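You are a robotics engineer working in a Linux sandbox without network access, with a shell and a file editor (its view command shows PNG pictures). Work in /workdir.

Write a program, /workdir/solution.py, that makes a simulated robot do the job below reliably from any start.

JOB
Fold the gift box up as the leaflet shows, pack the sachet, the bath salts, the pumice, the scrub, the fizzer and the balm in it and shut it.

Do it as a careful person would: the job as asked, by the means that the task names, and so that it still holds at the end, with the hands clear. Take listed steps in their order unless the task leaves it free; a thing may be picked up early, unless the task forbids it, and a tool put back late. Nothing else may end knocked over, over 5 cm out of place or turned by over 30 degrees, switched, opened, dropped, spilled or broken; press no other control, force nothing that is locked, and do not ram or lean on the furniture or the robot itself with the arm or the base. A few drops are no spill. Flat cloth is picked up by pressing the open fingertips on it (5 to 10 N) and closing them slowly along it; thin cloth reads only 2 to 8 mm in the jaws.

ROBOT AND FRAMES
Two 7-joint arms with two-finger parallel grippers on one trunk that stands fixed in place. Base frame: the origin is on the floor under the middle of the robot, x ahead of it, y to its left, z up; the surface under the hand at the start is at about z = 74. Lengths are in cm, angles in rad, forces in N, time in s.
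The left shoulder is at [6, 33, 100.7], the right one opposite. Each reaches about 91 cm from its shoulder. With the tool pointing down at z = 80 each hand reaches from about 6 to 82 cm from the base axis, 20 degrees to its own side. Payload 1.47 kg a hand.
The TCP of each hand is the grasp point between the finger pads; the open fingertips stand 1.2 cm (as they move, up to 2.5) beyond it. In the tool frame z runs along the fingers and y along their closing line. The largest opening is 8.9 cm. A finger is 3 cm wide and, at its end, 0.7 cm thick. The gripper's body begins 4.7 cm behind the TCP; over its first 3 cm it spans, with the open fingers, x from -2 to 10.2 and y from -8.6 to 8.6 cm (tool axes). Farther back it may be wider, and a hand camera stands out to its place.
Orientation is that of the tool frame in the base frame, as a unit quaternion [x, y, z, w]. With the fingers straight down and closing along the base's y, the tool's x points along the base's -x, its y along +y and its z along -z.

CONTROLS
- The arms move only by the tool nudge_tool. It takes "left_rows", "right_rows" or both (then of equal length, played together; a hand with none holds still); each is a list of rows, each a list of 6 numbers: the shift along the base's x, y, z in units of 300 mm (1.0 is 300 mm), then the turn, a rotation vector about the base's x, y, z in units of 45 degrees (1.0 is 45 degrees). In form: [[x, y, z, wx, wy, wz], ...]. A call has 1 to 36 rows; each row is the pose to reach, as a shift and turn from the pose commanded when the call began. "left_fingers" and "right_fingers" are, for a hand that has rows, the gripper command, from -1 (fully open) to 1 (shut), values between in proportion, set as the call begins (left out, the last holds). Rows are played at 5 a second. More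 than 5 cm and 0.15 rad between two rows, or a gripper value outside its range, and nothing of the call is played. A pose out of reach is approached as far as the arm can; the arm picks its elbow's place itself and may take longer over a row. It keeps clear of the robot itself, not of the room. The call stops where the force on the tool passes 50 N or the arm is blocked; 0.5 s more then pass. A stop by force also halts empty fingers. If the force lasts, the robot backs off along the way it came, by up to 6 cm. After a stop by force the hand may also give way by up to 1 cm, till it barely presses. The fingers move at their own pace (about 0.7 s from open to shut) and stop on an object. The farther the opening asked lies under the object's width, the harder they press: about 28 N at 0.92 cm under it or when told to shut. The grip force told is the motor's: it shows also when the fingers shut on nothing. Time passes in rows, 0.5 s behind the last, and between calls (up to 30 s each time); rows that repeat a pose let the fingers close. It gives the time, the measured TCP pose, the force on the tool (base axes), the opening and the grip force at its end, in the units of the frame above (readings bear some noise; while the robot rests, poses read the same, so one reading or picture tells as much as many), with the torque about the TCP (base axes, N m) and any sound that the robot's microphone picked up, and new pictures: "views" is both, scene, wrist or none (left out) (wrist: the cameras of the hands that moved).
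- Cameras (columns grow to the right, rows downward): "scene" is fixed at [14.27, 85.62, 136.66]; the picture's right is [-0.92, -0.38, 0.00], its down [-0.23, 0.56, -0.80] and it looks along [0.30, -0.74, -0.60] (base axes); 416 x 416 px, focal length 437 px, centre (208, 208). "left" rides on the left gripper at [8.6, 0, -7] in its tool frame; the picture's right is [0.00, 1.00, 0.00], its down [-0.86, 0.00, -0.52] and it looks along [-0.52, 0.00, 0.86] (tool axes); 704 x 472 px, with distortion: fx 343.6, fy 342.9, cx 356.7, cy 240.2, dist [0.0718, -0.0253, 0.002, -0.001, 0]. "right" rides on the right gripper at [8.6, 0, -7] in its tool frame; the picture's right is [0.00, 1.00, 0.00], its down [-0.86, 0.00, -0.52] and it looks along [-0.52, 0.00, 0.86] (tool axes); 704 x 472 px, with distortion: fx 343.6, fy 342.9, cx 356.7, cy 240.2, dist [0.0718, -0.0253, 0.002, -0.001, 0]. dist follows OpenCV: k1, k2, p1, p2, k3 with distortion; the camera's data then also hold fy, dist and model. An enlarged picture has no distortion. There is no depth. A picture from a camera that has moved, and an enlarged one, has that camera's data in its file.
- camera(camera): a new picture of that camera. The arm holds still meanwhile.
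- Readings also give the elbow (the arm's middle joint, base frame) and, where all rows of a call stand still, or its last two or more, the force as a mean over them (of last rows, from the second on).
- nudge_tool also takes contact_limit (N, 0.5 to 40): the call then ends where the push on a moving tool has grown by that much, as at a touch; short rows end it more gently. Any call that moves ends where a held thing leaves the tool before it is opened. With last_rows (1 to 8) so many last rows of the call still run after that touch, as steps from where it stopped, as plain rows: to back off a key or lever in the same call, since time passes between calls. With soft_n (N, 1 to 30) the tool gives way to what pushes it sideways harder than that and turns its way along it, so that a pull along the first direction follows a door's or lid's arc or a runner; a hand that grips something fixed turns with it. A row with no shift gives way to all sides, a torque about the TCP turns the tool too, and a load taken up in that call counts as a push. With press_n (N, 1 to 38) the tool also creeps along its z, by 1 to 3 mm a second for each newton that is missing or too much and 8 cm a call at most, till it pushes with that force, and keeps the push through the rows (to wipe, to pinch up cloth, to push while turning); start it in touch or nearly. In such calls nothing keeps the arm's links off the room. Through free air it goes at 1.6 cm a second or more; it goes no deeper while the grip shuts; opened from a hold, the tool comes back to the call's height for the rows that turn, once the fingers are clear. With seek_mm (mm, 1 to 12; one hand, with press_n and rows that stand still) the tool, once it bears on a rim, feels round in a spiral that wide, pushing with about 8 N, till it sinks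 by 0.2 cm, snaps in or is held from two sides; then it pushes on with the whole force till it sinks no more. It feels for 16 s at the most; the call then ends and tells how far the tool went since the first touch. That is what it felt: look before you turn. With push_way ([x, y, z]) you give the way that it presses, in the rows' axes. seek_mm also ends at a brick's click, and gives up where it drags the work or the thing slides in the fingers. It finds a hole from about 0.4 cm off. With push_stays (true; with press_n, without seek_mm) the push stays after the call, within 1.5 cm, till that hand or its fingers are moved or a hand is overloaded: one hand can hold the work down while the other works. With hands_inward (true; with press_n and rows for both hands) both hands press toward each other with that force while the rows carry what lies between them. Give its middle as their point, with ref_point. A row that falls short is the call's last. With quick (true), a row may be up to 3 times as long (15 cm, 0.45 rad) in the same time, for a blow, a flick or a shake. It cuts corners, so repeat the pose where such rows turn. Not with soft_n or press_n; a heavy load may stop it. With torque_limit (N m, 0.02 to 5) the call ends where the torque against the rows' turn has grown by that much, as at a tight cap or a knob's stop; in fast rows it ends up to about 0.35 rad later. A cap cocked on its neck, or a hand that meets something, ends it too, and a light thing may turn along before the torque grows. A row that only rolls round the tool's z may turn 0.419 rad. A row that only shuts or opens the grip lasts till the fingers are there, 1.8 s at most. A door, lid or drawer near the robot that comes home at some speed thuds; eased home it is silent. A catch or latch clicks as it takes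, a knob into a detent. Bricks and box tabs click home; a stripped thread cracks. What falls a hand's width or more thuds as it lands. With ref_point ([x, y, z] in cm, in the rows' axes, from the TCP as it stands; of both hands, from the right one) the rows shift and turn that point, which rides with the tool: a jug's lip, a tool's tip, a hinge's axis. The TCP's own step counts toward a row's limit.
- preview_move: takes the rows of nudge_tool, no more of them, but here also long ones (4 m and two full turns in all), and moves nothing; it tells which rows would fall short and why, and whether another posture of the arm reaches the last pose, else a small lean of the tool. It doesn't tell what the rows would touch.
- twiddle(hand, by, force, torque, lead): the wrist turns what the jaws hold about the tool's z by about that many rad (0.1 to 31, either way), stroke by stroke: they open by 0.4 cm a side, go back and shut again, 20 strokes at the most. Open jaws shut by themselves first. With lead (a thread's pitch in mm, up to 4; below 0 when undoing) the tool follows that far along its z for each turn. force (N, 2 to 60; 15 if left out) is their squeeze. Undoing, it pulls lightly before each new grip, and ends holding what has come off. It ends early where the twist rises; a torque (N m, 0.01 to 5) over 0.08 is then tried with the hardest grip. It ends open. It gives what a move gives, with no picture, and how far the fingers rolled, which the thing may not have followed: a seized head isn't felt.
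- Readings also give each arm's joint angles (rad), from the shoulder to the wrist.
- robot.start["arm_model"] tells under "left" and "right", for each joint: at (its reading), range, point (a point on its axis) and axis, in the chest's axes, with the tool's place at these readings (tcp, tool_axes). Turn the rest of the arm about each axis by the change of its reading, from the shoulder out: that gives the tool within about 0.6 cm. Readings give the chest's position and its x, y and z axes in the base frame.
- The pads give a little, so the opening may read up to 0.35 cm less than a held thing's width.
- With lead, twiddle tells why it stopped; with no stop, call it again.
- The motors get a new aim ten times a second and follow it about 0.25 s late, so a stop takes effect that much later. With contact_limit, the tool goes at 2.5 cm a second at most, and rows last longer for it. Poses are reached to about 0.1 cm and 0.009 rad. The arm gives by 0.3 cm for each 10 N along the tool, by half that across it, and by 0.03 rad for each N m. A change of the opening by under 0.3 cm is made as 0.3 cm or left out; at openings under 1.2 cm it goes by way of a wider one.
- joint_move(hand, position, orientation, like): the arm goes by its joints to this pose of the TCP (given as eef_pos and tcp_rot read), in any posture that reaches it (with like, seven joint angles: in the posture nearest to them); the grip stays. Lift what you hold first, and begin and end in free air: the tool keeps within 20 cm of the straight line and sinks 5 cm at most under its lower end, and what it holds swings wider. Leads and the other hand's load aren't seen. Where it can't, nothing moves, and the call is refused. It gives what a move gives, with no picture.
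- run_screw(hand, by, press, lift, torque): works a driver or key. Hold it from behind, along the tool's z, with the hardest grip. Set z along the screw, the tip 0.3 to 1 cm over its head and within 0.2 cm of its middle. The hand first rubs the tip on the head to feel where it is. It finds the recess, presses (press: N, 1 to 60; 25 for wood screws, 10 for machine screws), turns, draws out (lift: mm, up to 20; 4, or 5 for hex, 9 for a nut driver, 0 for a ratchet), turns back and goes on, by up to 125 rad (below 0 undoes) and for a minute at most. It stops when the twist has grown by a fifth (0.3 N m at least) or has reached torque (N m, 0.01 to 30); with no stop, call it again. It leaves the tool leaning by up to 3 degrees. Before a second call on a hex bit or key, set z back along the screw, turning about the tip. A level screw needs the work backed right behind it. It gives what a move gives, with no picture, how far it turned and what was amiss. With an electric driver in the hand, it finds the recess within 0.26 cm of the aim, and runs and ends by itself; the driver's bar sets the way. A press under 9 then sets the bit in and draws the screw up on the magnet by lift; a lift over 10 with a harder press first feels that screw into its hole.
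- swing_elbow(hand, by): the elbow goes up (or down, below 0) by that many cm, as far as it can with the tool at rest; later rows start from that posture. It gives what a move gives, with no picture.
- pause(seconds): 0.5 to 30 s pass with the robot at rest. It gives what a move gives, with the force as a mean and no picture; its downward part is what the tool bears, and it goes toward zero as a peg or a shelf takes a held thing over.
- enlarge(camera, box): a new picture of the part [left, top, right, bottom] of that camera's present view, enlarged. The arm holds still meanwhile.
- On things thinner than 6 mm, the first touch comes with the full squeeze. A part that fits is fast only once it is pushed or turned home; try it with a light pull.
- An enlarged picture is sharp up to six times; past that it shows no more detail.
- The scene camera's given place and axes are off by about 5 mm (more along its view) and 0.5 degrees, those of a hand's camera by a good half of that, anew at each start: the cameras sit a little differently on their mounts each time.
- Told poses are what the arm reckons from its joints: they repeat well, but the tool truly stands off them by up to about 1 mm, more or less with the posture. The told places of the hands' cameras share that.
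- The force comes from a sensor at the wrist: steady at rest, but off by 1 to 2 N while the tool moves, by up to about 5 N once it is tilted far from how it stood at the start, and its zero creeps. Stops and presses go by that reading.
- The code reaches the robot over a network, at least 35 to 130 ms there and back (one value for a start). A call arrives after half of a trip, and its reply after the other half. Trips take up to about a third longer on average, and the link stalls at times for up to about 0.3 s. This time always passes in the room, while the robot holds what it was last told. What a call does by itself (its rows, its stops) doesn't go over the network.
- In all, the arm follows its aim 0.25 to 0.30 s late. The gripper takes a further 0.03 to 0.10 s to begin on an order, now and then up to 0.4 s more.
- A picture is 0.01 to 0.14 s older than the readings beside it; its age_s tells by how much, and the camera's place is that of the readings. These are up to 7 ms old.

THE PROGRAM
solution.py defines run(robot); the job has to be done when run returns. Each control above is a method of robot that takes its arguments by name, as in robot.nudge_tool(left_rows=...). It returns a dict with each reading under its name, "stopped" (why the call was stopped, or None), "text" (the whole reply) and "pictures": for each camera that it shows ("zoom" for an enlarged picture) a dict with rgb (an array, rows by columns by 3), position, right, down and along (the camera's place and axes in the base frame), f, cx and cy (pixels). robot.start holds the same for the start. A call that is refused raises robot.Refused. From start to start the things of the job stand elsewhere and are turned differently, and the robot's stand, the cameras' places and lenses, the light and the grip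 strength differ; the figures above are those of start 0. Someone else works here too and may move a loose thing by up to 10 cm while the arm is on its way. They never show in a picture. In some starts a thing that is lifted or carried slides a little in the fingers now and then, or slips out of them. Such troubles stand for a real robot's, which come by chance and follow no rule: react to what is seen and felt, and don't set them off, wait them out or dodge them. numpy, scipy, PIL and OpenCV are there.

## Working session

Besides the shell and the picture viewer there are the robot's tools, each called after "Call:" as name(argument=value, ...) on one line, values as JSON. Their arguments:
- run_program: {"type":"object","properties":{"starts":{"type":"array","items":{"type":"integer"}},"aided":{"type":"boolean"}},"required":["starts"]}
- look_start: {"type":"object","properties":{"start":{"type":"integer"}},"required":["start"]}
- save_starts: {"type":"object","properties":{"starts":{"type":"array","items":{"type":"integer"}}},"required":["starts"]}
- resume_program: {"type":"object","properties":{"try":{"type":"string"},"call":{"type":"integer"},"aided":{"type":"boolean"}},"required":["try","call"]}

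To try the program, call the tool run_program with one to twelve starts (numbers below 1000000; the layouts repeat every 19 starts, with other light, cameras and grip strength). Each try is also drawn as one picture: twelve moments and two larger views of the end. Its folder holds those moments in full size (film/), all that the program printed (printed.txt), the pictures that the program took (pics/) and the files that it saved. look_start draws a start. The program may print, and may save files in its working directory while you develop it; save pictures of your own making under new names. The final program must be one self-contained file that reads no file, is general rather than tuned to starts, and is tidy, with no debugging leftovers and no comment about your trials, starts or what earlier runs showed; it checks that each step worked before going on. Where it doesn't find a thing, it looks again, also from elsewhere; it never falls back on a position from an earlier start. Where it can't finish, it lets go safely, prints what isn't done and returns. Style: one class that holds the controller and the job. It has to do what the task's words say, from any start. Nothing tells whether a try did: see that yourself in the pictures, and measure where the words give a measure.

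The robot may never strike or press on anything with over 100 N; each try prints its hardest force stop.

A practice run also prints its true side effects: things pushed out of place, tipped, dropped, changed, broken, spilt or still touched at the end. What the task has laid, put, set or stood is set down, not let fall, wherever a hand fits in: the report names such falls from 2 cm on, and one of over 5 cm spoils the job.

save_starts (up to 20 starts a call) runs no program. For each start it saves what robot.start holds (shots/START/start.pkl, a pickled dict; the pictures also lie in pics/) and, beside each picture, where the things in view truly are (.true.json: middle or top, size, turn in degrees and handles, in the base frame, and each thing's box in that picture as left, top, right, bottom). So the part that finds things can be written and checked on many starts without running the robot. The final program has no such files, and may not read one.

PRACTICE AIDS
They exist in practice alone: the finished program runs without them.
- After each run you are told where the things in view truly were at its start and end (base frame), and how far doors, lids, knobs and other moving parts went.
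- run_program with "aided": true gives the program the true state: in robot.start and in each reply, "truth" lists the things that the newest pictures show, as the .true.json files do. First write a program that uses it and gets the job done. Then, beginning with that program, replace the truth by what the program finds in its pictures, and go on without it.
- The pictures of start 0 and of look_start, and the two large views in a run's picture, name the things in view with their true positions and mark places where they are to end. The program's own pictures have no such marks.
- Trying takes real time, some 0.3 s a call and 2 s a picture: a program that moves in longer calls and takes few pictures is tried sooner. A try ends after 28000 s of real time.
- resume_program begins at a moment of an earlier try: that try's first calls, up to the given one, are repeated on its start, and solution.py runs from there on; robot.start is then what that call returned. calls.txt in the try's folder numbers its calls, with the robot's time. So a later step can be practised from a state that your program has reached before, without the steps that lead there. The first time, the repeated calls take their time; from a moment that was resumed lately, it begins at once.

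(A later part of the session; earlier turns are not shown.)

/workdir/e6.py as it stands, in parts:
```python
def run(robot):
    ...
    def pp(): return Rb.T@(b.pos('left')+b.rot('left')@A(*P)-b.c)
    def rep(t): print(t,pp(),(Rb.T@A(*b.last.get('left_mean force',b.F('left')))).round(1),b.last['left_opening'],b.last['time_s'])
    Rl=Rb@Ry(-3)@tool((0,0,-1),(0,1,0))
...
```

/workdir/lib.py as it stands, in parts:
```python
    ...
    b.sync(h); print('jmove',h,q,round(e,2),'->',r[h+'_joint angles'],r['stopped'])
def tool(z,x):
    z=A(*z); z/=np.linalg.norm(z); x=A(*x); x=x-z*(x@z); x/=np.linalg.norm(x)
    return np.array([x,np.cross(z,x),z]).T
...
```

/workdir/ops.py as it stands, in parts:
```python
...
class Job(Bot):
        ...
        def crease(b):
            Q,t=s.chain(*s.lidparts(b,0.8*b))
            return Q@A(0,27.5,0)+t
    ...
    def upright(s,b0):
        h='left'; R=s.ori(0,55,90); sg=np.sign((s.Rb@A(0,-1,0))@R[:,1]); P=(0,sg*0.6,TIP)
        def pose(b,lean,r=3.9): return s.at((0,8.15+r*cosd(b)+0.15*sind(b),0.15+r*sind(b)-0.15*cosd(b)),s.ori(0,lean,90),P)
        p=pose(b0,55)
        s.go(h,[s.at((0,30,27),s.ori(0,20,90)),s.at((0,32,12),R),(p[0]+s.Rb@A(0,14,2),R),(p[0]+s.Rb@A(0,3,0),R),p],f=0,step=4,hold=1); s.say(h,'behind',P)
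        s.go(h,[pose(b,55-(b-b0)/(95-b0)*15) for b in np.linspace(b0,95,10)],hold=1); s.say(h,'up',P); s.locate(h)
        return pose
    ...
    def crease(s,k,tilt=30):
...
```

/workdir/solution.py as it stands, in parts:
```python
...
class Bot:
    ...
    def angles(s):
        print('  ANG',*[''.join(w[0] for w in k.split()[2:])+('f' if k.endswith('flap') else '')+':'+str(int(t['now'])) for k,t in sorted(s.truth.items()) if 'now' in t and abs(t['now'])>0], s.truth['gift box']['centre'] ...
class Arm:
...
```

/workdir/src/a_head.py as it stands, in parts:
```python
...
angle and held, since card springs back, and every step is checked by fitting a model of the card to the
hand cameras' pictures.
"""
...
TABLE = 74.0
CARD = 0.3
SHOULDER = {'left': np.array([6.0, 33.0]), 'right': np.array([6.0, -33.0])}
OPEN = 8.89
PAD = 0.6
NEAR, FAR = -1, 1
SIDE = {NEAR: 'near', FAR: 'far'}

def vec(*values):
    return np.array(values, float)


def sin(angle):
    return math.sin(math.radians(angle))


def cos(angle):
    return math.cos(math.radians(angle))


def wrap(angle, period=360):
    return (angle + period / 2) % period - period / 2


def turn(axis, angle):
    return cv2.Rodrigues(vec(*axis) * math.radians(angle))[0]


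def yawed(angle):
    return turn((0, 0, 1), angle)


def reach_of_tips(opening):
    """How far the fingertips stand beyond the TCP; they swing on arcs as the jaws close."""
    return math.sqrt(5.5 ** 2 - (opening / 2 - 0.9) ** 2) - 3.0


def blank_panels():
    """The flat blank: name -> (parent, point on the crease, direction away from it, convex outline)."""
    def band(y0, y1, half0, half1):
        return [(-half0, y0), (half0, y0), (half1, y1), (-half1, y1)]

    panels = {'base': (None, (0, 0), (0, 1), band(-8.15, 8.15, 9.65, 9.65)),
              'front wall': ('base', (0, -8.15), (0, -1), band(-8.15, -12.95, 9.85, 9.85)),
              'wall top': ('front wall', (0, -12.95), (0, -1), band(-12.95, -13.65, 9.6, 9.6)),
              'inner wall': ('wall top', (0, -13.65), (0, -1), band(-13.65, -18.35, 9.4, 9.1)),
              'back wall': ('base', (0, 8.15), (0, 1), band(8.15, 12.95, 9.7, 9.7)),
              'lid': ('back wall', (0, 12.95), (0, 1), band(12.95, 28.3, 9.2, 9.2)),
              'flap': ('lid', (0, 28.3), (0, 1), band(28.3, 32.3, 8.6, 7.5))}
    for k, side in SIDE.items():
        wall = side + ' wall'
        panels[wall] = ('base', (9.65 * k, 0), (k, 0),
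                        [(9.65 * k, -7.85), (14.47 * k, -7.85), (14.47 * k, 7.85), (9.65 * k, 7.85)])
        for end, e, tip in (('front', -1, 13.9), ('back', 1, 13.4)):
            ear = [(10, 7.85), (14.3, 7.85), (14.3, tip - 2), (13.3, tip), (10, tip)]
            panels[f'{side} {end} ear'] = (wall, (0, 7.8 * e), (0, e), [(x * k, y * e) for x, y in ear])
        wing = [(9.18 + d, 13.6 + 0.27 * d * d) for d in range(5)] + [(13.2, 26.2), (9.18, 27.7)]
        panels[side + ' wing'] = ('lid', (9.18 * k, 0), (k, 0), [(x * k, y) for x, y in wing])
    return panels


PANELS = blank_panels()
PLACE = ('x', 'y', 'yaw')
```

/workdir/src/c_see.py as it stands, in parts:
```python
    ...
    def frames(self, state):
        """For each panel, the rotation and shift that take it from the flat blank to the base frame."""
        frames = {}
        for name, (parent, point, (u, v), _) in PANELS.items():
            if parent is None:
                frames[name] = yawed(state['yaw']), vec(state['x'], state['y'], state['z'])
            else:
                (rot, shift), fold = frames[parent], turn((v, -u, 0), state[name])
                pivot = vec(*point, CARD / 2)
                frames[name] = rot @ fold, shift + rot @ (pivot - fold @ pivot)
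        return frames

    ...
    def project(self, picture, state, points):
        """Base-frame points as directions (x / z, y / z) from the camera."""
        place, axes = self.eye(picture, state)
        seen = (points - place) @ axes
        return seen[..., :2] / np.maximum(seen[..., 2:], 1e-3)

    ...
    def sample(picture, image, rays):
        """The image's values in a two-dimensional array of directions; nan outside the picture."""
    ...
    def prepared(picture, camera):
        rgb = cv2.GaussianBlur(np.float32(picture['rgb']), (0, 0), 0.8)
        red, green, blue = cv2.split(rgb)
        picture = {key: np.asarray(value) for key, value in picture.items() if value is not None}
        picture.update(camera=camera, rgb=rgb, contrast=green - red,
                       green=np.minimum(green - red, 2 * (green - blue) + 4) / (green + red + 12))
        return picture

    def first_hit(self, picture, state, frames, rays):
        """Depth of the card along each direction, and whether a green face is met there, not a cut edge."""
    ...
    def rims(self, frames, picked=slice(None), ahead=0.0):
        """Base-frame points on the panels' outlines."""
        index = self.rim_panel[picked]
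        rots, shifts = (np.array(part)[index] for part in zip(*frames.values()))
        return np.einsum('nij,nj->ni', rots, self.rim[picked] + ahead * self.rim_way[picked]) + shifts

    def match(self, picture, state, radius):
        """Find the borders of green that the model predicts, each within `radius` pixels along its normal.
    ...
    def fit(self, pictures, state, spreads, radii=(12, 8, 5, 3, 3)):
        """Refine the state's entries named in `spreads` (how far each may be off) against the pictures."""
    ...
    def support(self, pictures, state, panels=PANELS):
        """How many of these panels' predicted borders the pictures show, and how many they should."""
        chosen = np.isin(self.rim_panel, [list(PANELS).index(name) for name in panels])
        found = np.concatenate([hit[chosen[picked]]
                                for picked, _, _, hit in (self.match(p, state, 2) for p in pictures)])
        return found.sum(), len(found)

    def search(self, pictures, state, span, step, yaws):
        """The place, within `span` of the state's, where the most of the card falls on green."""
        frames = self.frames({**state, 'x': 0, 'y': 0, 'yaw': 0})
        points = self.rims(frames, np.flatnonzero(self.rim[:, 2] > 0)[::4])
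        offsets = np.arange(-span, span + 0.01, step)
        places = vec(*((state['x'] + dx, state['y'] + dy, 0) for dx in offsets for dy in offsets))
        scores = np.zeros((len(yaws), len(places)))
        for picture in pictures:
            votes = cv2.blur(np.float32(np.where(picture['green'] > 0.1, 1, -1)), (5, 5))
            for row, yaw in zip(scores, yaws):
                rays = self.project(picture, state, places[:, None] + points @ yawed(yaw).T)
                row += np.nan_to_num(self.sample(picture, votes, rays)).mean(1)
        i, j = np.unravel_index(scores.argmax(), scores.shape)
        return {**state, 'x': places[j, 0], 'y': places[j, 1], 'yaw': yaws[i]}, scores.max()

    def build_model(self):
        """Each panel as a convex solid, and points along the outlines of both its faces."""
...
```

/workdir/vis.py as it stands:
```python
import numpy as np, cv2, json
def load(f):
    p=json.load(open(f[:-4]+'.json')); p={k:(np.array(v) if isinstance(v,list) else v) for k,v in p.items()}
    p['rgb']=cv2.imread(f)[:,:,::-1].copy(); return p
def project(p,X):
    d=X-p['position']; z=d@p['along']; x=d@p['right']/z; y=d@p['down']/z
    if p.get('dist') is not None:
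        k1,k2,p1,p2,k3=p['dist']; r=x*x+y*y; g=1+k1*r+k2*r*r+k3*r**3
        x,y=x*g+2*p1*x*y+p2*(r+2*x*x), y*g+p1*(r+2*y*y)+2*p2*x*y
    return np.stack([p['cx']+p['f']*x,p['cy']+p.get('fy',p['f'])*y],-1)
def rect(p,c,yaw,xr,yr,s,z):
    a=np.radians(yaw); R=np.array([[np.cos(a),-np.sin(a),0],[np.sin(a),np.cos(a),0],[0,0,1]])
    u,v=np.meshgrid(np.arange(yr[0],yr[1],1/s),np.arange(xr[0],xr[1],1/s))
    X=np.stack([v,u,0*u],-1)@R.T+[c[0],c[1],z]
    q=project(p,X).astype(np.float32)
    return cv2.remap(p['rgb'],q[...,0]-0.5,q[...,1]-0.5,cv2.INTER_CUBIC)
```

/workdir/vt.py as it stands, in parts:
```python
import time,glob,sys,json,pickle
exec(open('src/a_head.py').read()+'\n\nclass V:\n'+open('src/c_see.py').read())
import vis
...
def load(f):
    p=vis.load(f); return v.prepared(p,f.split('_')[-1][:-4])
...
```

```bash
cd /workdir && python3 - <<'E'
s=open('src/a_head.py').read()
s=s.replace("""PAD = 0.6
""","""PAD = 0.6
LENS = (8.6, 0, -7)
""")
s=s.replace("""def blank_panels():""",'''def tool(camera, lean=0, toward=0):
    """Fingers down with the hand camera at the azimuth `camera`, then the wrist leant `toward` an azimuth."""
    return turn((-sin(toward), cos(toward), 0), lean) @ yawed(camera) @ np.diag([1.0, -1, -1])


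def pointing(way, camera):
    """Fingers along `way`, with the hand camera as nearly toward `camera` as it can be."""
    z = vec(*way) / np.linalg.norm(way)
    y = np.cross(z, camera)
    y /= np.linalg.norm(y)
    return np.column_stack([np.cross(y, z), y, z])


def tips(opening=0.0):
    """The point between the fingertips, in the tool frame; they swing on arcs as the jaws close."""
    return vec(0, 0, math.sqrt(5.5 ** 2 - (opening / 2 - 0.9) ** 2) - 3.0)


def fingertip(rot, side, opening=0.0, back=False):
    """The end of the pad, or of the back, of the finger that lies toward `side`."""
    return tips(opening) + (0, np.sign(rot[:, 1] @ side) * (opening / 2 + PAD * back), 0)


def blank_panels():''')
a=s.index('def reach_of_tips'); b=s.index('def tool(')
s=s[:a]+s[b:]
open('src/a_head.py','w').write(s)
E
cat > src/b_move.py <<'E'


class GiftPacker:
    def __init__(self, robot):
        self.robot = robot
        self.reading = robot.start
        self.aim = {hand: self.pose_of(hand) for hand in SHOULDER}
        self.box = {**dict.fromkeys(PANELS, 0.0), 'x': 0.0, 'y': 0.0, 'yaw': 0.0}
        self.busy = set()
        self.clicks = 0
        self.build_model()

    # Moving the hands

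    def call(self, control, **arguments):
        reply = getattr(self.robot, control)(**arguments)
        if 'left_eef_pos' in reply:
            self.reading = reply
        self.clicks += str(reply.get('heard')).count('click')
        return reply

    def pose_of(self, hand):
        return vec(*self.reading[hand + '_eef_pos']), Rotation.from_quat(self.reading[hand + '_tcp_rot']).as_matrix()

    def sync(self, hand):
        self.aim[hand] = self.pose_of(hand)

    def at(self, point, rot, offset=tips()):
        """The pose that puts `offset` of the tool on a point of the box frame, with `rot` in the box frame."""
        axes = yawed(self.box['yaw'])
        return vec(self.box['x'], self.box['y'], TABLE) + axes @ (vec(*point) - rot @ offset), axes @ rot

    def local(self, point):
        return yawed(-self.box['yaw']) @ (point - vec(self.box['x'], self.box['y'], TABLE))

    def where(self, hand, offset=tips()):
        place, rot = self.pose_of(hand)
        return self.local(place + rot @ offset)

    def force(self, hand):
        """The force on the tool in the box frame."""
        force = self.reading.get(hand + '_mean force', self.reading[hand + '_contact_force'])
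        return yawed(-self.box['yaw']) @ force

    def eased(self, hand, point, rot):
        """The orientation, leant toward or away from the shoulder as far as the arm's reach asks for."""
        x, y, _ = self.local(vec(*SHOULDER[hand], TABLE)) - vec(*point) + 27 * rot[:, 2]
        distance = math.hypot(x, y)
        excess = np.clip(distance - np.clip(distance, 26, 68), -9, 13)
        return turn((-y / distance, x / distance, 0), math.degrees(math.asin(excess / 27))) @ rot

    def move(self, hand, poses, opening=None, step=3.0, hold=1, **options):
        """Go through the poses in straight lines and rest for `hold` rows; tells if a touch ended the move."""
        path = [self.aim[hand]]
        for place, rot in poses:
            start, first = path[-1]
            spin = Rotation.from_matrix(rot @ first.T).as_rotvec(degrees=True)
            count = max(1, math.ceil(max(np.linalg.norm(place - start) / step, np.linalg.norm(spin) / 8)))
            path += [(start + (place - start) * t, turn(spin, t) @ first) for t in np.arange(1, count + 1) / count]
        path = path[1:] + path[-1:] * hold
        if opening is not None:
            options[hand + '_fingers'] = 1 - 2 * opening / OPEN
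        while path:
            (start, first), rows = self.aim[hand], []
            for place, rot in path[:36]:
                spin = Rotation.from_matrix(rot @ first.T).as_rotvec(degrees=True)
                if np.linalg.norm(spin) > 165:
                    break
                rows.append([*((place - start) / 30).tolist(), *(spin / 45).tolist()])
            stopped = self.call('nudge_tool', **{hand + '_rows': rows}, **options)['stopped']
            if stopped:
                self.sync(hand)
                if 'changed by' in stopped:
                    return True
                if 'held thing' not in stopped:
                    raise RuntimeError(stopped)
                gaps = [self.gap(hand, pose) for pose in path[:len(rows)]]
                return self.move(hand, path[int(np.argmin(gaps)):], step=step, hold=0, **options)
            self.aim[hand], path = path[len(rows) - 1], path[len(rows):]
            if 'press_n' not in options and self.gap(hand) > 0.5 + 0.1 * np.linalg.norm(self.force(hand)):
                self.fell_short(hand)
        return False

    def fell_short(self, hand):
        self.sync(hand)

    def gap(self, hand, pose=None):
        """How far the tool is from a pose, or from its aim, with the turn counted over a finger's length."""
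        (place, rot), (goal, goal_rot) = self.pose_of(hand), pose or self.aim[hand]
        return np.linalg.norm(place - goal) + 5 * Rotation.from_matrix(rot @ goal_rot.T).magnitude()

    def shift(self, hand, way, **options):
        place, rot = self.aim[hand]
        return self.move(hand, [(place + way, rot)], **options)

    def jaws(self, hand, opening):
        self.move(hand, [], opening, hold=4)
        return self.reading[hand + '_opening']

    def travel(self, hand, pose, height, opening=None):
        """Go to a pose by way of the given height of the TCP over the table."""
        (start, first), (end, rot) = self.aim[hand], pose
        if self.gap(hand, pose) > 2:
            up, over = (vec(*place[:2], max(place[2], TABLE + height)) for place in (start, end))
            self.move(hand, [(up, first), (over, rot)], opening, step=4, hold=0)
        self.move(hand, [pose], opening)
        if self.gap(hand, pose) > 1.5:
            raise RuntimeError(f'the {hand} hand does not get to its place')

    def unwind(self, hand, pose):
        """Go to a pose high over the table in the arm's plain posture, elbow up and wrist untwisted."""
        place, rot = pose
        x, y = place[:2] - SHOULDER[hand]
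        heading = math.atan2(y, x)
        roll = wrap(math.atan2(rot[1, 0], rot[0, 0]) - heading, 2 * math.pi)
        mirror = self.mirror[hand]
        self.call('joint_move', hand=hand, position=place.tolist(),
                  orientation=Rotation.from_matrix(rot).as_quat().tolist(),
                  like=[mirror * heading, 0.0, 0.0, 1.7, 0.0, 1.3, -mirror * roll])
        self.sync(hand)

    mirror = {'left': -1, 'right': 1}

    def press(self, hand, force, poses=(), hold=5, **options):
        self.move(hand, poses, hold=hold, press_n=force, push_way=[0, 0, -1], **options)

    def lift_off(self, hand, height=8):
        """Rise from a press, during which the aim has crept by an unknown amount."""
        rows = [[0, 0, z / 30, 0, 0, 0] for z in (*np.arange(1, height, 2.0).tolist(), height, height)]
        self.call('nudge_tool', **{hand + '_rows': rows})
        self.sync(hand)
        self.busy.discard(hand)

    def lid_is_up(self):
        return self.box['back wall'] + self.box['lid'] > 15

    def clearance(self, hand):
        return 31 if hand == 'left' and self.lid_is_up() else 14

    def park(self, hand):
        """Go to where the hand is out of the other's way and its camera sees the box."""
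        if hand == 'right':
            pose = self.at((0, -19, 28), tool(60, 45, 240), LENS)
        else:
            pose = self.at((7, 22, 42) if self.lid_is_up() else (5, 11, 32), tool(0, 15, 180), LENS)
        self.travel(hand, pose, self.clearance(hand))

    def approach(self, hand, point, rot, offset, opening):
        """Hover at a point of the box frame, and follow the box if it is seen to have moved."""
        for _ in range(3):
            self.travel(hand, self.at(point, rot, offset), self.clearance(hand), opening)
            self.look(hand)
            if self.gap(hand, self.at(point, rot, offset)) < 1.2:
                return
        raise RuntimeError('the box does not keep its place')

    def hold(self, hand, x, y, rot, opening, force):
        """Pin the card to the table with the fingertips."""
        low = CARD + 1.6 * abs(rot[2, 0]) + (PAD + opening / 2) * abs(rot[2, 1])
        self.approach(hand, (x, y, 10), rot, tips(opening), opening)
        self.move(hand, [self.at((x, y, low + 0.3), rot, tips(opening))], step=2)
        self.busy.add(hand)
        self.press(hand, 9, hold=4)
        self.press(hand, force, hold=6, push_stays=True)

    def wait(self, seconds):
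        self.call('pause', seconds=seconds)

E
cat > src/d_fold.py <<'E'

    # Finding the box and room for it

    def shoot(self, camera):
        return self.prepared(self.call('camera', camera=camera)['pictures'][camera], camera)

    def refit(self, pictures, state, loose=()):
        """Fit the box's place and its bent creases, of which the `loose` ones may be far from the state's."""
        spreads = {name: 2.5 for name in PANELS if abs(state[name]) > 4}
        spreads.update(dict.fromkeys(loose, 15), x=1.0, y=1.0, yaw=3.0)
        state = self.fit(pictures, state, spreads, (16, 12, 8, 5, 3, 3))
        found, shown = self.support(pictures, state)
        return state, found, shown

    def look(self, *hands, guesses=({},)):
        """Update the box from new pictures, starting from the guess at its creases that they bear out best."""
        pictures = [self.shoot(hand) for hand in hands]
        fits = [self.refit(pictures, {**self.box, **guess}, guess) for guess in guesses]
        self.box, found, shown = max(fits, key=lambda fit: 3 * fit[1] - fit[2])
        self.seen = found, shown, pictures, fits

    def inspect(self, guesses=({},)):
        """Look at the box with each hand that is free."""
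        hands = [hand for hand in SHOULDER if hand not in self.busy]
        self.box.update(guesses[0])
        for hand in hands:
            self.park(hand)
        self.look(*hands, guesses=guesses)

    def locate_blank(self, pictures):
        """Search the whole table for the flat blank, either way round."""
        fits = []
        for heading in (0, 90, 180, 270):
            start = {**self.box, 'x': 50, 'y': 10}
            state = self.search(pictures, start, 35, 2.5, heading + np.arange(-45, 45, 9.0))
            state = self.search(pictures, state, 3, 1, state['yaw'] + np.arange(-9, 10, 3.0))
            fits.append(self.refit(pictures, state))
        self.box, found, shown = max(fits, key=lambda fit: fit[1])
        self.box['yaw'] = wrap(self.box['yaw'])
        return found > 0.45 * shown > 0

    def map_table(self, pictures):
        """Mark the bare table on a 1 cm grid: what some picture shows as the blank or as the wood round it."""
        self.free = np.zeros(GRID.shape[:2], bool)
        for picture in pictures:
            rays = self.project(picture, self.box, GRID)
            red, green, blue = np.moveaxis(self.sample(picture, picture['rgb'], rays), -1, 0)
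            depth, _ = self.first_hit(picture, self.box, self.frames(self.box), rays.reshape(-1, 2))
            outside = cv2.distanceTransform(np.uint8(np.isinf(depth).reshape(red.shape)), cv2.DIST_L2, 3)
            warmth = (green - blue) / (red + green + blue + 30)
            beside = warmth[(outside > 1) & (outside < 4) & (red > 70)]
            if len(beside) > 40:
                self.free |= (outside <= 1) | (warmth > 0.6 * np.percentile(beside, 60)) & (red > green - 3)
        self.free = cv2.medianBlur(np.uint8(self.free), 3)

    def spot(self, near, far, front, back):
        """Where the box, with this much room on each side, lies on bare table and both arms work best."""
        taken = cv2.boxFilter(np.float32(1 - self.free), -1, (front + back + 1, near + far + 1),
                              anchor=(front, near), normalize=False)
        places = GRID[..., :2]
        stretch = np.linalg.norm(places - SHOULDER['right'], axis=2) - 64
        cost = taken + 0.5 * np.linalg.norm(places - (43, 20), axis=2) + stretch.clip(0)
        return places.reshape(-1, 2)[cost.argmin()]

    def overhead(self, x, y, height, camera=0):
        """The pose from which a hand camera looks straight down."""
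        return self.at((x, y, height), tool(camera, 31, camera + 180), LENS)

    def survey(self):
        pictures = [self.prepared(picture, camera) for camera, picture in self.robot.start['pictures'].items()]
        self.locate_blank(pictures)
        yaw, self.box['yaw'] = self.box['yaw'], 0
        views = [('right', self.overhead(-6, -30, 44, 30)), ('left', self.overhead(0, 14, 50))]
        other = self.overhead(6, 2, 46)
        self.box['yaw'] = yaw
        for hand, pose in views:
            self.unwind(hand, pose)
        pictures = [self.shoot(camera) for camera in ('left', 'right')]
        self.move('left', [other])
        pictures.append(self.shoot('left'))
        if not self.locate_blank(pictures):
            raise RuntimeError('the blank is not in sight')
        self.map_table(pictures)

    def misplaced(self, goal):
        return math.dist(goal, (self.box['x'], self.box['y'])) > 1.5 or abs(self.box['yaw']) > 3

    def carried(self, pose, goal):
        """The poses through which a hand at `pose` takes the box to the goal and turns it square."""
        (place, rot), start = pose, vec(self.box['x'], self.box['y'], 0)
        spins = ((t, yawed(-self.box['yaw'] * t)) for t in np.linspace(0, 1, 9)[1:])
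        poses = [(start + t * (vec(*goal, 0) - start) + spin @ (place - start), spin @ rot) for t, spin in spins]
        self.box.update(x=goal[0], y=goal[1], yaw=0.0)
        return poses

    def lay_blank(self, goal):
        """Slide the blank under two fingertips."""
        self.hold('left', 0, 5, tool(0), 8, 12)
        self.sync('left')
        self.press('left', 12, self.carried(self.aim['left'], goal), step=0.8, hold=2)
        self.lift_off('left')
        self.inspect()

    def calibrate(self):
        """Find how the hand cameras sit on their mounts, from views of the flat blank."""
        pictures = []
        for hand, poses in (('right', [self.overhead(-2, -7, 30, 10), self.overhead(-2, -6, 24, 90)]),
                            ('left', [self.overhead(2, 10, 34), self.at((0, 16, 24), tool(90), LENS)])):
            if hand == 'right':
                self.travel('left', self.overhead(2, 24, 40), 14)
            for pose in poses:
                self.travel(hand, pose, 14)
                pictures.append(self.shoot(hand))
            self.park(hand)
        spreads = {(hand, i): 0.3 for hand in SHOULDER for i in range(6)}
        self.box = self.fit(pictures, self.box, {**spreads, 'x': 1, 'y': 1, 'yaw': 3})

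    # Folding

    def panel(self, name, **angles):
        """A panel's rotation and shift in the box frame, with some creases at other angles than now."""
        angles = {key.replace('_', ' '): angle for key, angle in angles.items()}
        rot, shift = self.frames({**self.box, **angles, 'x': 0, 'y': 0, 'yaw': 0})[name]
        return rot, shift - (0, 0, TABLE)

    def steady_with_right(self, x, y, opening, force):
        """Hold the card with the right hand leant well out of the left one's way."""
        shoulder = self.local(vec(*SHOULDER['right'], TABLE))
        toward = -90 - np.clip(2.5 * (math.dist(shoulder[:2], (x, y)) - 72), 0, 20)
        self.hold('right', x, y, tool(toward + 180, 40, toward), opening, force)

    def catch_edge(self, hand, azimuth, crease, width, along, camera, top):
        """Hook a flat panel by its cut edge with one pad, and bend it up enough for a finger to get under it."""
        out, rot = vec(cos(azimuth), sin(azimuth), 0), tool(camera, 3, azimuth)
        pad = fingertip(rot, out, OPEN)

        def pose(distance, z):
            return self.at(out * distance + along + (0, 0, z), rot, pad)

        def arc(z):
            return pose(edge - width + (1 - 0.9 / width) * math.sqrt(width ** 2 - z * z),
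                        floor + z * (1 - 0.8 * z / width ** 2))

        self.approach(hand, out * (crease + width + 0.7) + along + (0, 0, 5), rot, pad, OPEN)
        self.move(hand, [pose(crease + width + 0.6, 0.8)], step=1.5, hold=3)
        zero = self.force(hand)
        self.move(hand, [pose(crease + width + 0.6, 0.1)])
        self.press(hand, 5, hold=4)
        for distance in crease + width - vec(0.8, 1.1, 1.4, 1.7):
            self.press(hand, 5, [pose(distance, 0.1)], step=0.25, hold=2)
            if (self.force(hand) - zero) @ out > 7:
                break
        edge, floor = self.where(hand, pad) @ out, self.where(hand, pad)[2]
        self.aim[hand] = pose(distance, floor - 0.15)
        self.move(hand, [arc(z) for z in (0, 0, 0.1, 0.25, 0.5, 0.8, 1.1, 1.4)], hold=2)
        if (self.force(hand) - zero) @ out > 2:
            angles = np.arange(math.degrees(math.asin(1.4 / width)) + 5, top + 2, 5)
            self.move(hand, [arc(width * sin(angle)) for angle in angles], hold=12)
        z = width * sin(top)
        self.move(hand, [pose(self.where(hand, pad) @ out + 2, z + 0.5), pose(edge + 1, z + 1), pose(edge + 2, z + 3)])
        self.sync(hand)

    def fold_wall(self, k):
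        wall, out = SIDE[k] + ' wall', vec(k, 0, 0)
        ears = [f'{SIDE[k]} {end} ear' for end in ('front', 'back')]
        self.steady_with_right(-4.5 * k, -3, 0, 35)
        if self.box[wall] < 18:
            self.catch_edge('left', 90 - 90 * k, 9.65, 4.82, vec(0, -3, 0), 90, 65)
            self.look('left', guesses=[{wall: angle} for angle in (30, 15, 0)])
            if self.box[wall] < 18:
                raise RuntimeError(f'the edge of the {wall} slipped off the pad')
        rot = tool(90)
        face = fingertip(rot, -out, back=True)

        def pose(x, z):
            return self.at((k * x, -3, z), rot, face)

        def arc(angle, radius=3.8):
            return pose(9.65 + radius * cos(angle) + 0.15 * sin(angle), 0.15 + radius * sin(angle) - 0.15 * cos(angle))

        self.travel('left', pose(15.3, 6), 10, opening=0)
        rising = [pose(10.05 + 4.82 * cos(a), 4.82 * sin(a) - 1.7) for a in (30, 37, 43, 50, 60, 70, 80, 90)]
        over = [arc(100, 3.5)] + [arc(a) for a in (*range(110, 131, 5), *range(134, 160, 4), 160)]
        self.move('left', [pose(15.3, 0.6)] + rising + over)
        self.wait(8)
        self.move('left', [arc(a) for a in range(140, 89, -10)] + [pose(12, 4), pose(12, 9)])
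        self.lift_off('right')
        self.inspect([{wall: angle, **dict.fromkeys(ears, bent)} for angle, bent in ((85, -20), (60, 0), (30, 0))])

    def fold_ear(self, k, end):
        """Sweep an ear inward with the shut fingers; the back ears fall to the left hand."""
        ear, wall = f'{SIDE[k]} {end} ear', SIDE[k] + ' wall'
        hand, e, camera, top = ('left', 1, 90, 150) if end == 'back' else ('right', -1, -45, 140)
        if end == 'back' and 'right' not in self.busy:
            self.steady_with_right(0, -6, 5, 22)
        if end == 'front':
            self.steady_with_left()
        rot = self.eased(hand, (11.5 * k, 9 * e, 0), tool(camera))

        def point(angle, gap=0.0):
            normal = vec(k * cos(angle), e * sin(angle), 0)
            across, along = abs(normal @ rot[:, 0]), abs(normal @ rot[:, 1])
            half = max(1.6 * across + PAD * along, 0.85 * across + 1.3 * along)
            hinge = vec(k * (9.85 + 2.5 * cos(min(self.box[wall], 90))), 7.8 * e, 2.6)
            return hinge + 4.3 * vec(-k * sin(angle), e * cos(angle), 0) + normal * (half + 0.15 + gap)

        first = min(self.box[ear], 20) - 5
        self.approach(hand, point(first, 1.2) + (0, 0, 6), rot, tips(), 0)
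        angles = np.linspace(first, top, 17)
        self.move(hand, [self.at(point(first, 1.2), rot)] + [self.at(point(angle), rot) for angle in angles])
        self.wait(7)
        self.move(hand, [self.at(point(angle), rot) for angle in range(top - 10, 59, -20)])
        self.inspect([{ear: angle, wall: self.box[wall]} for angle in (87, 110, 60, 30, 0)])

    def steady_with_left(self):
        if 'right' in self.busy:
            self.lift_off('right')
            self.park('right')
        if 'left' not in self.busy:
            self.hold('left', 0, 3, tool(90, 15, 90), 6, 25)

    def seat_ear(self, k):
        """Push a front ear down onto the base, which draws its wall upright."""
        wall = SIDE[k] + ' wall'
        rot = self.eased('right', (6 * k, -7.8, 0), tool(-60))
        self.steady_with_left()
        points = [vec(k * (9.65 + 4.65 * cos(a) - 3.6 * sin(a)), -7.8, 0.15 + 4.65 * sin(a) + 3.6 * cos(a))
                  for a in np.linspace(min(self.box[wall], 86) - 6, 94, 6)]
        self.travel('right', self.at(points[0], rot), 12, opening=0)
        self.move('right', [self.at(point, rot) for point in points], hold=6)
        self.inspect([{wall: 88}])

    def roll_front(self):
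        """Raise the front wall, roll the inner wall down over the ears and pinch the three layers together."""
        chain, rot, opening = ('front wall', 'wall top', 'inner wall'), tool(0), 4.2
        self.steady_with_left()
        if self.free_edge()[1] < 1.2:
            self.catch_edge('right', -90, 13.3, 5.05, vec(0, 0, 0), 0, 60)
            self.look('right', guesses=[dict(zip(chain, (0, a, a))) for a in (12, 20, 0)])
        reach, height = self.free_edge()
        if height < 1.2:
            raise RuntimeError('the edge of the inner wall slipped off the pad')
        back, pad = (fingertip(rot, (0, 1, 0), opening, back) for back in (True, False))
        radius, first = math.hypot(reach, height) - 0.25, math.degrees(math.atan2(height, reach))
        self.travel('right', self.at((0, -19.5, 8), rot, back), 12, opening)
        self.move('right', [self.at(point, rot, back) for point in (
            (0, -19.3, 0.4),
            *((0, -8.45 - radius * cos(a), radius * sin(a) - 1.6) for a in np.linspace(max(first, 12), 100, 16)),
            *((0, -7.9 + 3.65 * sin(a) - 0.2 * cos(a), 5 + 3.65 * cos(a) + 0.3 * sin(a)) for a in range(30, 91, 10)))])
        for z in (4.3, 3.3, 2.3, 1.3):
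            self.move('right', [self.at((0, -4.6, z), rot, pad)], step=0.4, hold=2)
            if self.force('right')[2] > 18:
                raise RuntimeError('the inner wall has landed on an ear')
        for opening, y in ((3.2, -6.8), (2.2, -7.3), (0, -7.8), (0, -8.2), (0, -8.6), (0, -8.9)):
            self.move('right', [self.at((0, y, 1.3), rot, tips(max(opening, 1)))], opening, hold=4)
            if self.reading['right_opening'] < 1.2:
                break
        self.move('right', [self.at((0, -7.9, 1.5), rot)], 3, hold=3)
        self.move('right', [self.at((0, -7.8, 7.5), rot)])
        self.jaws('right', 0)
        self.move('right', [self.at((0, -7.65, 5.6), rot)])
        self.press('right', 9)
        self.press('right', 22)
        self.lift_off('right')
        self.inspect([dict(zip(chain, angles)) for angles in ((90, 90, 90), (50, 55, 40), (20, 30, 20))])

    def free_edge(self):
        """How far the inner wall's cut edge lies in front of the base, and how high."""
        rot, shift = self.panel('inner wall')
        _, y, z = rot @ (0, -18.35, CARD / 2) + shift
        return -8.15 - y, z - CARD / 2

    def pinch_front(self):
        """Hold the box by its finished front wall."""
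        if 'right' not in self.busy:
            self.approach('right', (0, -7.8, 9), tool(0), tips(), 3.2)
            self.move('right', [self.at((0, -7.8, 2), tool(0))], step=1.5)
            self.busy.add('right')
            if not 0.6 < self.jaws('right', 0) < 1.3:
                raise RuntimeError('the front wall is not in the jaws')

    def release_front(self):
        if 'right' in self.busy:
            self.jaws('right', 3)
            self.lift_off('right')

    def lift_flap(self):
        self.hold('right', 0, -1, self.eased('right', (0, -1, 0), tool(90, 27, -90)), 6, 30)
        self.catch_edge('left', 90, 28.3, 4.0, vec(0, 0, 0), 0, 55)
        self.look('left', guesses=[{'flap': angle} for angle in (25, 12, 0)])
        self.lift_off('right')

    def raise_back(self):
        """Scoop the lid up by its flap, then grip the flap and draw the back wall upright."""
        rot, flap = tool(0), self.box['flap']
        pad = fingertip(rot, (0, 1, 0), OPEN)

        def under_edge(lid, depth):
            give = min(0.3 * lid, 11)
            spin, shift = self.panel('flap', back_wall=give, lid=lid, flap=flap + give)
            x, y, z = spin @ (0, 32.3, 0) + shift
            return x, y, max(z - depth, 0.3)

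        def over_crease(back, lid):
            spin, shift = self.panel('lid', back_wall=back, lid=lid)
            return self.at(spin @ (0, 28.3, CARD / 2) + shift + (0, 0, 1.3), rot)

        self.pinch_front()
        self.approach('left', (0, 33.5, 6), rot, pad, OPEN)
        points = [(0, 33.5, 0.3)] + [under_edge(lid, 1.8) for lid in range(1, 47, 2)]
        self.move('left', [self.at(point, rot, pad) for point in points])
        self.move('left', [self.at(under_edge(50, 2.0), rot)], 0, step=1, hold=3)
        if self.reading['left_opening'] > 0.15:
            self.move('left', [over_crease(back, 44 - (back - 18) * 0.37) for back in range(18, 89, 5)])
            self.wait(7)
            self.move('left', [over_crease(back, 22) for back in range(80, 44, -7)])
        self.jaws('left', 4)
        self.inspect([{'back wall': back, 'lid': lid, 'flap': 5} for back, lid in ((42, 22), (25, 25), (0, 20), (0, 0))])

    def slide_box(self, goal):
        self.pinch_front()
        self.move('right', self.carried(self.aim['right'], goal), step=1)
        self.inspect()

    def lid_guesses(self, name, angles):
        return [{name: angle, 'back wall': self.box['back wall'], 'lid': self.box['lid']} for angle in angles]

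    def twist_wing(self, k):
        """Grip a wing from above and turn it about its crease."""
        wing = SIDE[k] + ' wing'

        def pose(angle, away=0):
            rot, shift = self.panel(wing, **{wing: angle})
            way = -rot @ (k * sin(20), cos(20), 0)
            return self.at(rot @ (11.9 * k, 24.2, CARD / 2) + shift - way * away, pointing(way, rot[:, 0]))

        self.pinch_front()
        first = self.box[wing]
        self.travel('left', pose(first, 7), 31, opening=5)
        self.move('left', [pose(first)])
        if self.jaws('left', 0) > 0.15:
            self.move('left', [pose(angle) for angle in np.linspace(first, 135, 22)])
            self.wait(7)
            self.move('left', [pose(angle) for angle in np.linspace(135, 85, 8)])
            first = 85
        self.jaws('left', 2.5)
        self.move('left', [pose(first, 9)])
        self.inspect(self.lid_guesses(wing, (79, 55, 25, 0)))

    def crease_wing(self, k):
        """Squeeze a half-folded wing flat onto the lid, so that it springs back to a little past square."""
        wing = SIDE[k] + ' wing'
        rot, shift = self.panel('lid')
        out, up, inside = k * rot[:, 0], rot[:, 1], rot[:, 2]

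        def pose(roll, opening, away=0, slack=0.0):
            across, side = sin(roll) * out + cos(roll) * inside, cos(roll) * out - sin(roll) * inside
            way, width = -cos(30) * up - sin(30) * side, cos(30) * side - sin(30) * up
            point = rot @ (7 * k, 25.4, 0) + shift + 1.6 * width + across * opening / 2 - way * away
            return self.at(point, pointing(way, k * width), tips(opening + slack))

        self.pinch_front()
        self.travel('left', pose(45, 4.8, 7, 2.5), 31, opening=7.3)
        self.move('left', [pose(45, 4.8, 0, 2.5)], step=1.5)
        for roll, opening in ((42, 4.0), (33, 3.2), (22, 2.4), (14, 1.6)):
            self.move('left', [pose(roll, opening)], opening, hold=2)
        self.move('left', [pose(8, 0.6)], 0, hold=2)
        self.wait(5)
        self.move('left', [pose(25, 3.5)], 3.5)
        self.move('left', [pose(45, 4.8, 0, 2.5)], 7.3, hold=2)
        self.move('left', [pose(45, 4.8, 8, 2.5)])
        self.inspect(self.lid_guesses(wing, (100, 80)))

    def twist_flap(self):
        """Grip the flap and turn it about its crease, drawing the lid back to make room for the hand."""
        rest = vec(self.box['back wall'], self.box['lid'], self.box['flap'])
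        bent, set_ = vec(22, 10, 105), vec(rest[0] - 6, rest[1], 55)

        def pose(angles, away=0):
            rot, shift = self.panel('flap', **dict(zip(('back wall', 'lid', 'flap'), angles)))
            return self.at(rot @ (0, 30.6 + away, CARD / 2) + shift, pointing(-rot[:, 1], (1, 0, 0)))

        self.pinch_front()
        self.travel('left', pose(rest, 5), 31, opening=5)
        self.move('left', [pose(rest)])
        if self.jaws('left', 0) > 0.15:
            self.move('left', [pose(angles) for angles in np.linspace(rest, bent, 16)])
            self.wait(6)
            self.move('left', [pose(angles) for angles in np.linspace(bent, set_, 8)])
            rest = set_
        self.jaws('left', 3)
        self.move('left', [pose(rest, 5)])
        self.inspect([{'back wall': back, 'lid': self.box['lid'], 'flap': flap}
                      for back in (34, 45) for flap in (54, 25, 0)])
E
python3 - <<'E'
s=open('/workdir/src/c_see.py').read()
s=s.replace("state['y'], state['z'])","state['y'], TABLE)").replace("'yaw': yaws[i]}, scores.max()","'yaw': yaws[i]}")
open('/workdir/src/c_see.py','w').write(s)
s=open('/workdir/src/a_head.py').read()
s=s.replace("PLACE = ('x', 'y', 'yaw')\n","GRID = np.dstack([*np.mgrid[0:110, -60:90], np.full((110, 150), TABLE)])\n")
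open('/workdir/src/a_head.py','w').write(s)
E
python3 - <<'E'
import pickle,json
for s in (0,12):
    d=pickle.load(open(f'/workdir/shots/{s}/start.pkl','rb')); print(d['left_joint angles'],d['left_eef_pos'],d['right_joint angles'],d['right_eef_pos'],d['right_elbow'],[ (k,type(v).__name__) for k,v in d['pictures']['left'].items()], d['arm_model']['left']['axis'][0],d['arm_model']['left']['axis'][6],d['arm_model']['right']['axis'][6])
E
grep -h jmove runs/031*/printed.txt
```

```text
[0.33, 0.326, 0.368, 1.468, -0.119, 1.368, -2.436] [51.78, -0.27, 102.86] [-1.169, -1.129, 0.581, 2.435, 0.529, 1.738, 2.342] [29.93, -35.32, 104.8] [-1.03, -9.2, 117.21] [('position', 'ndarray'), ('right', 'ndarray'), ('down', 'ndarray'), ('along', 'ndarray'), ('f', 'float'), ('cx', 'float'), ('cy', 'float'), ('fy', 'float'), ('dist', 'ndarray'), ('model', 'str'), ('age_s', 'float'), ('rgb', 'ndarray')] [0.0, 0.0, -1.0] [0.0002, -0.0002, 1.0] [0.0, 0.0006, -1.0]
[0.476, 0.119, 0.206, 1.691, -0.024, 1.333, -2.454] [46.26, 1.17, 104.0] [-1.681, 0.969, 1.433, 1.061, -0.977, 1.749, 2.534] [38.12, -86.42, 102.41] [8.51, -57.97, 116.7] [('position', 'ndarray'), ('right', 'ndarray'), ('down', 'ndarray'), ('along', 'ndarray'), ('f', 'float'), ('cx', 'float'), ('cy', 'float'), ('fy', 'float'), ('dist', 'ndarray'), ('model', 'str'), ('age_s', 'float'), ('rgb', 'ndarray')] [0.0, 0.0, -1.0] [-0.0002, 0.0001, 1.0] [0.0013, -0.0006, -1.0]
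jmove left [ 0.42 -0.61  0.    2.71 -0.    1.04  2.08] 0.0 -> [0.4, -0.609, 0.019, 2.71, 0.016, 1.038, 2.065] None
jmove right [ 0.75  0.39  0.    1.89  1.    0.65 -1.67] 0.0 -> [0.773, 0.396, -0.031, 1.881, 1.012, 0.663, -1.677] None
```

```bash
cd /workdir && cat > src/f_job.py <<'E'

    # The job

    def let_go(self):
        """Open both hands a little, draw them back along their fingers and lift them clear."""
        for hand in SHOULDER:
            self.sync(hand)
            self.jaws(hand, min(self.reading[hand + '_opening'] + 1.5, OPEN))
            self.shift(hand, -4 * self.aim[hand][1][:, 2])
            self.lift_off(hand)

    def ensure(self, what, done, action, *arguments, tries=3):
        """Repeat a step until the box shows that it has worked."""
        for _ in range(tries):
            if done():
                return
            try:
                action(*arguments)
            except RuntimeError as trouble:
                print(f'{what}: {trouble}')
                self.let_go()
                self.inspect()
        if not done():
            raise TimeoutError(what)

    def bent(self, name, angle):
        return lambda: self.box[name] > angle

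    def prepare(self):
        self.survey()
        goal = self.spot(16, 18, 22, 35)
        self.ensure('laying the blank square', lambda: not self.misplaced(goal), self.lay_blank, goal)
        self.calibrate()

    def fold_sides(self):
        for k, side in SIDE.items():
            self.ensure(f'the {side} wall', self.bent(side + ' wall', 70), self.fold_wall, k)

    def fold_ears(self):
        for end, k in (('back', FAR), ('back', NEAR), ('front', NEAR), ('front', FAR)):
            ear = f'{SIDE[k]} {end} ear'
            self.ensure('the ' + ear, self.bent(ear, 68), self.fold_ear, k, end)
        for k in (FAR, NEAR):
            self.seat_ear(k)

    def fold_front(self):
        self.ensure('the front wall', lambda: self.box['front wall'] > 80 and self.box['wall top'] + self.box['inner wall'] > 160,
                    self.roll_front)
        self.lift_off('left')
        self.park('left')

    def fold_back(self):
        self.ensure('lifting the flap', lambda: self.box['flap'] > 13 or self.lid_is_up(), self.lift_flap)
        self.ensure('the back wall', self.bent('back wall', 28), self.raise_back)
        goal = self.spot(11, 16, 13, 20)
        self.ensure('moving the box within reach', lambda: not self.misplaced(goal), self.slide_box, goal)

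    def fold_lid(self):
        for k in (FAR, NEAR):
            wing = SIDE[k] + ' wing'
            self.ensure('the ' + wing, self.bent(wing, 66), self.twist_wing, k)
            self.ensure('the ' + wing, self.bent(wing, 91), self.crease_wing, k)
        self.ensure('the flap', self.bent('flap', 42), self.twist_flap)
        self.release_front()

    STAGES = ('prepare', 'fold_sides', 'fold_ears', 'fold_front', 'fold_back', 'fold_lid')
E
cat > src/dev.py <<'E'


import pickle, time, traceback, base64, zlib, os
np.set_printoptions(precision=2, suppress=True, linewidth=200)
NAMES = {n: 'gift box ' + n.replace('near wall', 'left side').replace('far wall', 'right side').replace('near', 'left').replace('far', 'right').replace('wing', 'lid wing').replace('flap', 'lid flap') for n in PANELS if n != 'base'}
SHORT = {n: ''.join(w[0] for w in n.split()) + {'flap': 'l', 'near wing': 'g', 'far wing': 'g', 'front wall': 'r'}.get(n, '') for n in NAMES}


class Dev(GiftPacker):
    def __init__(self, robot):
        self.truth = {}; self.n = 0; self.logf = open('log.txt', 'w'); self.looks = 0
        for t in robot.start.get('truth') or []: self.truth[t['name']] = t
        super().__init__(robot)

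    def log(self, *a):
        print(f'{self.n} t{self.reading["time_s"]:.0f}', *a, file=self.logf, flush=True)

    def call(self, control, **a):
        r = super().call(control, **a); self.n += 1
        for t in r.get('truth') or []: self.truth[t['name']] = t
        if r.get('stopped'): self.log('STOP', r['stopped'][:110])
        if r.get('heard'): self.log('HEARD', r['heard'])
        if control != 'camera':
            for h in SHOULDER:
                if h + '_rows' in a or a.get('hand') == h or (control == 'pause' and abs(self.force(h)).max() > 1.5):
                    self.log('   .', sys._getframe(2).f_code.co_name, h[0], self.where(h), self.force(h).round(1), self.reading[h + '_opening'], np.round(self.reading[h + '_joint angles'], 1))
        return r

    def fell_short(self, hand):
        self.log('SHORT', hand, round(self.gap(hand), 2), self.reading[hand + '_joint angles'])
        super().fell_short(hand)

    def report(self, tag):
        g = self.truth.get('gift box'); b = self.box
        s = f"{tag} {b['x']:.2f} {b['y']:.2f} {b['yaw']:.1f}"
        if g: s += f" e({b['x'] - g['centre'][0]:.1f} {b['y'] - g['centre'][1]:.1f} {b['yaw'] - g['yaw']:.1f})"
        for n, tn in NAMES.items():
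            t = self.truth.get(tn, {}).get('now')
            if abs(b[n]) > 2 or abs(t or 0) > 2:
                s += f" {SHORT[n]}{b[n]:.0f}" + (f"/{t:.0f}" if t is not None and abs(t - b[n]) > 2 else '')
        self.log(s)

    def look(self, *hands, guesses=({},)):
        before = dict(self.box)
        super().look(*hands, guesses=guesses)
        found, shown, pictures, fits = self.seen
        self.report(f"look{self.looks} {''.join(h[0] for h in hands)} {found}/{shown}")
        pickle.dump(dict(before=before, after=self.box, guesses=guesses, truth=self.truth,
                         pictures=[{**{k: v for k, v in p.items() if k not in ('green', 'contrast', 'rgb')}} for p in pictures], n=self.n), open(f'look{self.looks:03d}.pkl', 'wb'))
        self.looks += 1

    def map_table(self, pictures):
        super().map_table(pictures); self.report('survey')
        cv2.imwrite('free.png', self.free[::-1, ::-1] * 255)

    def spot(self, *a):
        g = super().spot(*a); self.log('spot', g); return g

    def calibrate(self):
        super().calibrate(); self.report('calibrated'); self.log([round(self.box[h, i], 2) for h in SHOULDER for i in range(6)])

    def ensure(self, what, *a, **k):
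        self.log('==', what); pickle.dump(self.snapshot(), open(f'state{self.n:04d}.pkl', 'wb'))
        return super().ensure(what, *a, **k)

    def snapshot(self):
        return {k: getattr(self, k) for k in ('box', 'busy', 'aim', 'free', 'n', 'truth', 'clicks', 'packed') if hasattr(self, k)}


import sys
def run(robot):
    job = Dev(robot)
    if RESUME: job.__dict__.update(pickle.loads(zlib.decompress(base64.b64decode(RESUME))))
    try:
        for stage in job.STAGES[FIRST:LAST]:
            getattr(job, stage)()
        print('done', job.n, job.reading['time_s'])
    except Exception:
        print(traceback.format_exc()[-700:]); job.log(traceback.format_exc()[-700:])
E
cat > build.py <<'E'
import sys,base64,zlib,glob
# build.py [first last [run state]]
a=sys.argv[1:]
parts=[open(f).read() for f in sorted(glob.glob('src/[a-f]_*.py'))]
first=int(a[0]) if a else 0; last=int(a[1]) if len(a)>1 else 99
res=''
if len(a)>2:
    d=glob.glob(f'runs/{int(a[2]):03d}_*')[0]
    res=base64.b64encode(zlib.compress(open(f'{d}/state{int(a[3]):04d}.pkl','rb').read())).decode()
open('solution.py','w').write(''.join(parts)+open('src/dev.py').read()+f'FIRST,LAST={first},{last}\nRESUME={res!r}\n')
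compile(open('solution.py').read(),'s','exec')
E
python3 build.py 0 2 && cat > vt.py <<'E'
import time,glob,sys,json,pickle
exec(''.join(open(f).read() for f in sorted(glob.glob('src/[a-f]_*.py'))))
exec(open('src/dev.py').read().split('class Dev')[0])
import vis
class R: start=pickle.load(open('shots/0/start.pkl','rb'))
v=GiftPacker(R)
def load(f):
    p=vis.load(f); return v.prepared(p,f.split('_')[-1][:-4])
def flat(x=0,y=0,yaw=0,**k): return {**dict.fromkeys(PANELS,0.0),'x':x,'y':y,'yaw':yaw,**{a.replace('_',' '):b for a,b in k.items()}}
def draw(p,st,radius=2,S=1):
    im=cv2.resize(np.uint8(p['rgb'][:,:,::-1]),None,fx=S,fy=S,interpolation=cv2.INTER_CUBIC)
    picked,n,seen,hit=v.match(p,st,radius)
    if not len(picked): return im
    H,W=p['green'].shape; uv=np.float32(np.dstack(np.meshgrid(np.arange(W),np.arange(H))+(np.zeros((H,W)),)))
    q=v.sample(p,uv,v.project(p,st,v.rims(v.frames(st),picked))[None])[0]
    for (a,b,_),h in zip(q,hit):
        if np.isfinite(a): cv2.circle(im,(int((a+.5)*S),int((b+.5)*S)),1,(255,255,0) if h else (0,0,255),-1)
    return im
def show(ims,cols=3,S=1):
    H=max(i.shape[0] for i in ims); W=max(i.shape[1] for i in ims)
    ims=[np.pad(i,((0,H-i.shape[0]),(0,W-i.shape[1]),(0,0))) for i in ims]
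    while len(ims)%cols: ims.append(ims[0]*0)
    cv2.imwrite('v/a.png',cv2.resize(np.vstack([np.hstack(ims[i:i+cols]) for i in range(0,len(ims),cols)]),None,fx=S,fy=S,interpolation=cv2.INTER_AREA))
def truth(s):
    for f in sorted(glob.glob(f'shots/{s}/pics/*.true.json')):
        d=json.load(open(f))
        for t in (d if isinstance(d,list) else d['things']):
            if t['name']=='gift box': return t['centre'][:2],t['yaw']
def rundir(r): return glob.glob(f'runs/{int(r):03d}_*')[0]
def getlook(r,i):
    d=rundir(r) if not isinstance(r,str) else r; L=pickle.load(open(f'{d}/look{i:03d}.pkl','rb')); P=[]
    for p in L['pictures']:
        for f in sorted(glob.glob(f"{d}/pics/*_{p['camera']}.json"),key=lambda f:abs(int(f.split('/')[-1].split('_')[0])-L['n'])):
            if np.linalg.norm(json.load(open(f))['position']-p['position'])<0.02: P.append(load(f[:-5]+'.png')); break
    L['P']=P; return L
E
cat > t1.py <<'E'
from vt import *
for s in range(19):
    t=time.time(); v.box=flat()
    P=[load(f'shots/{s}/pics/000_{c}.png') for c in ('scene','left','right')]
    ok=v.locate_blank(P)
    print(s,truth(s),ok,[round(float(v.box[k]),1) for k in ('x','y','yaw')],v.support(P,v.box),round(time.time()-t,1))
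E
python3 t1.py
```

```text
0 ([38.0, 16.4], 2.0) True [37.9, 16.5, 0.1] (np.int64(235), 350) 1.9
1 ([67.9, 23.4], 38.0) True [67.9, 23.8, 38.3] (np.int64(416), 569) 2.1
2 ([50.4, 15.8], 5.0) True [50.1, 15.8, 4.8] (np.int64(361), 524) 1.9
3 ([57.6, 26.9], -8.0) True [57.9, 27.1, -8.3] (np.int64(571), 630) 2.0
4 ([57.3, 16.7], 9.0) True [57.5, 17.0, 8.7] (np.int64(512), 622) 2.0
5 ([44.0, 20.7], 35.0) True [43.8, 20.5, 35.1] (np.int64(422), 463) 1.8
6 ([59.8, 25.8], -4.0) True [60.0, 25.8, -4.2] (np.int64(334), 524) 1.9
7 ([42.4, 7.2], -6.0) True [42.5, 7.5, -6.0] (np.int64(318), 404) 1.7
8 ([66.1, 29.2], -4.0) True [66.6, 29.7, -4.1] (np.int64(568), 598) 2.0
9 ([52.3, 18.1], 7.0) True [52.3, 18.0, 7.0] (np.int64(350), 547) 2.0
10 ([52.0, 16.9], 32.0) True [52.0, 17.1, 31.6] (np.int64(415), 490) 1.9
11 ([38.5, 17.1], 4.0) True [39.0, 16.4, 3.9] (np.int64(265), 336) 1.7
12 ([46.7, 19.7], 5.0) True [46.4, 19.9, 5.2] (np.int64(367), 368) 1.8
13 ([53.7, 25.8], -23.0) True [53.5, 25.8, -22.7] (np.int64(458), 586) 1.9
14 ([33.8, 13.2], -10.0) True [33.8, 13.1, -9.9] (np.int64(256), 401) 1.6
15 ([52.5, 15.0], 14.0) True [52.5, 15.4, 14.0] (np.int64(450), 581) 1.9
16 ([58.4, 28.8], 4.0) True [58.7, 29.3, 4.4] (np.int64(517), 619) 2.0
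17 ([42.9, 12.2], 18.0) True [42.9, 11.6, 17.9] (np.int64(338), 398) 1.7
18 ([42.1, 22.1], 5.0) True [42.4, 22.5, 5.3] (np.int64(473), 490) 1.9
```

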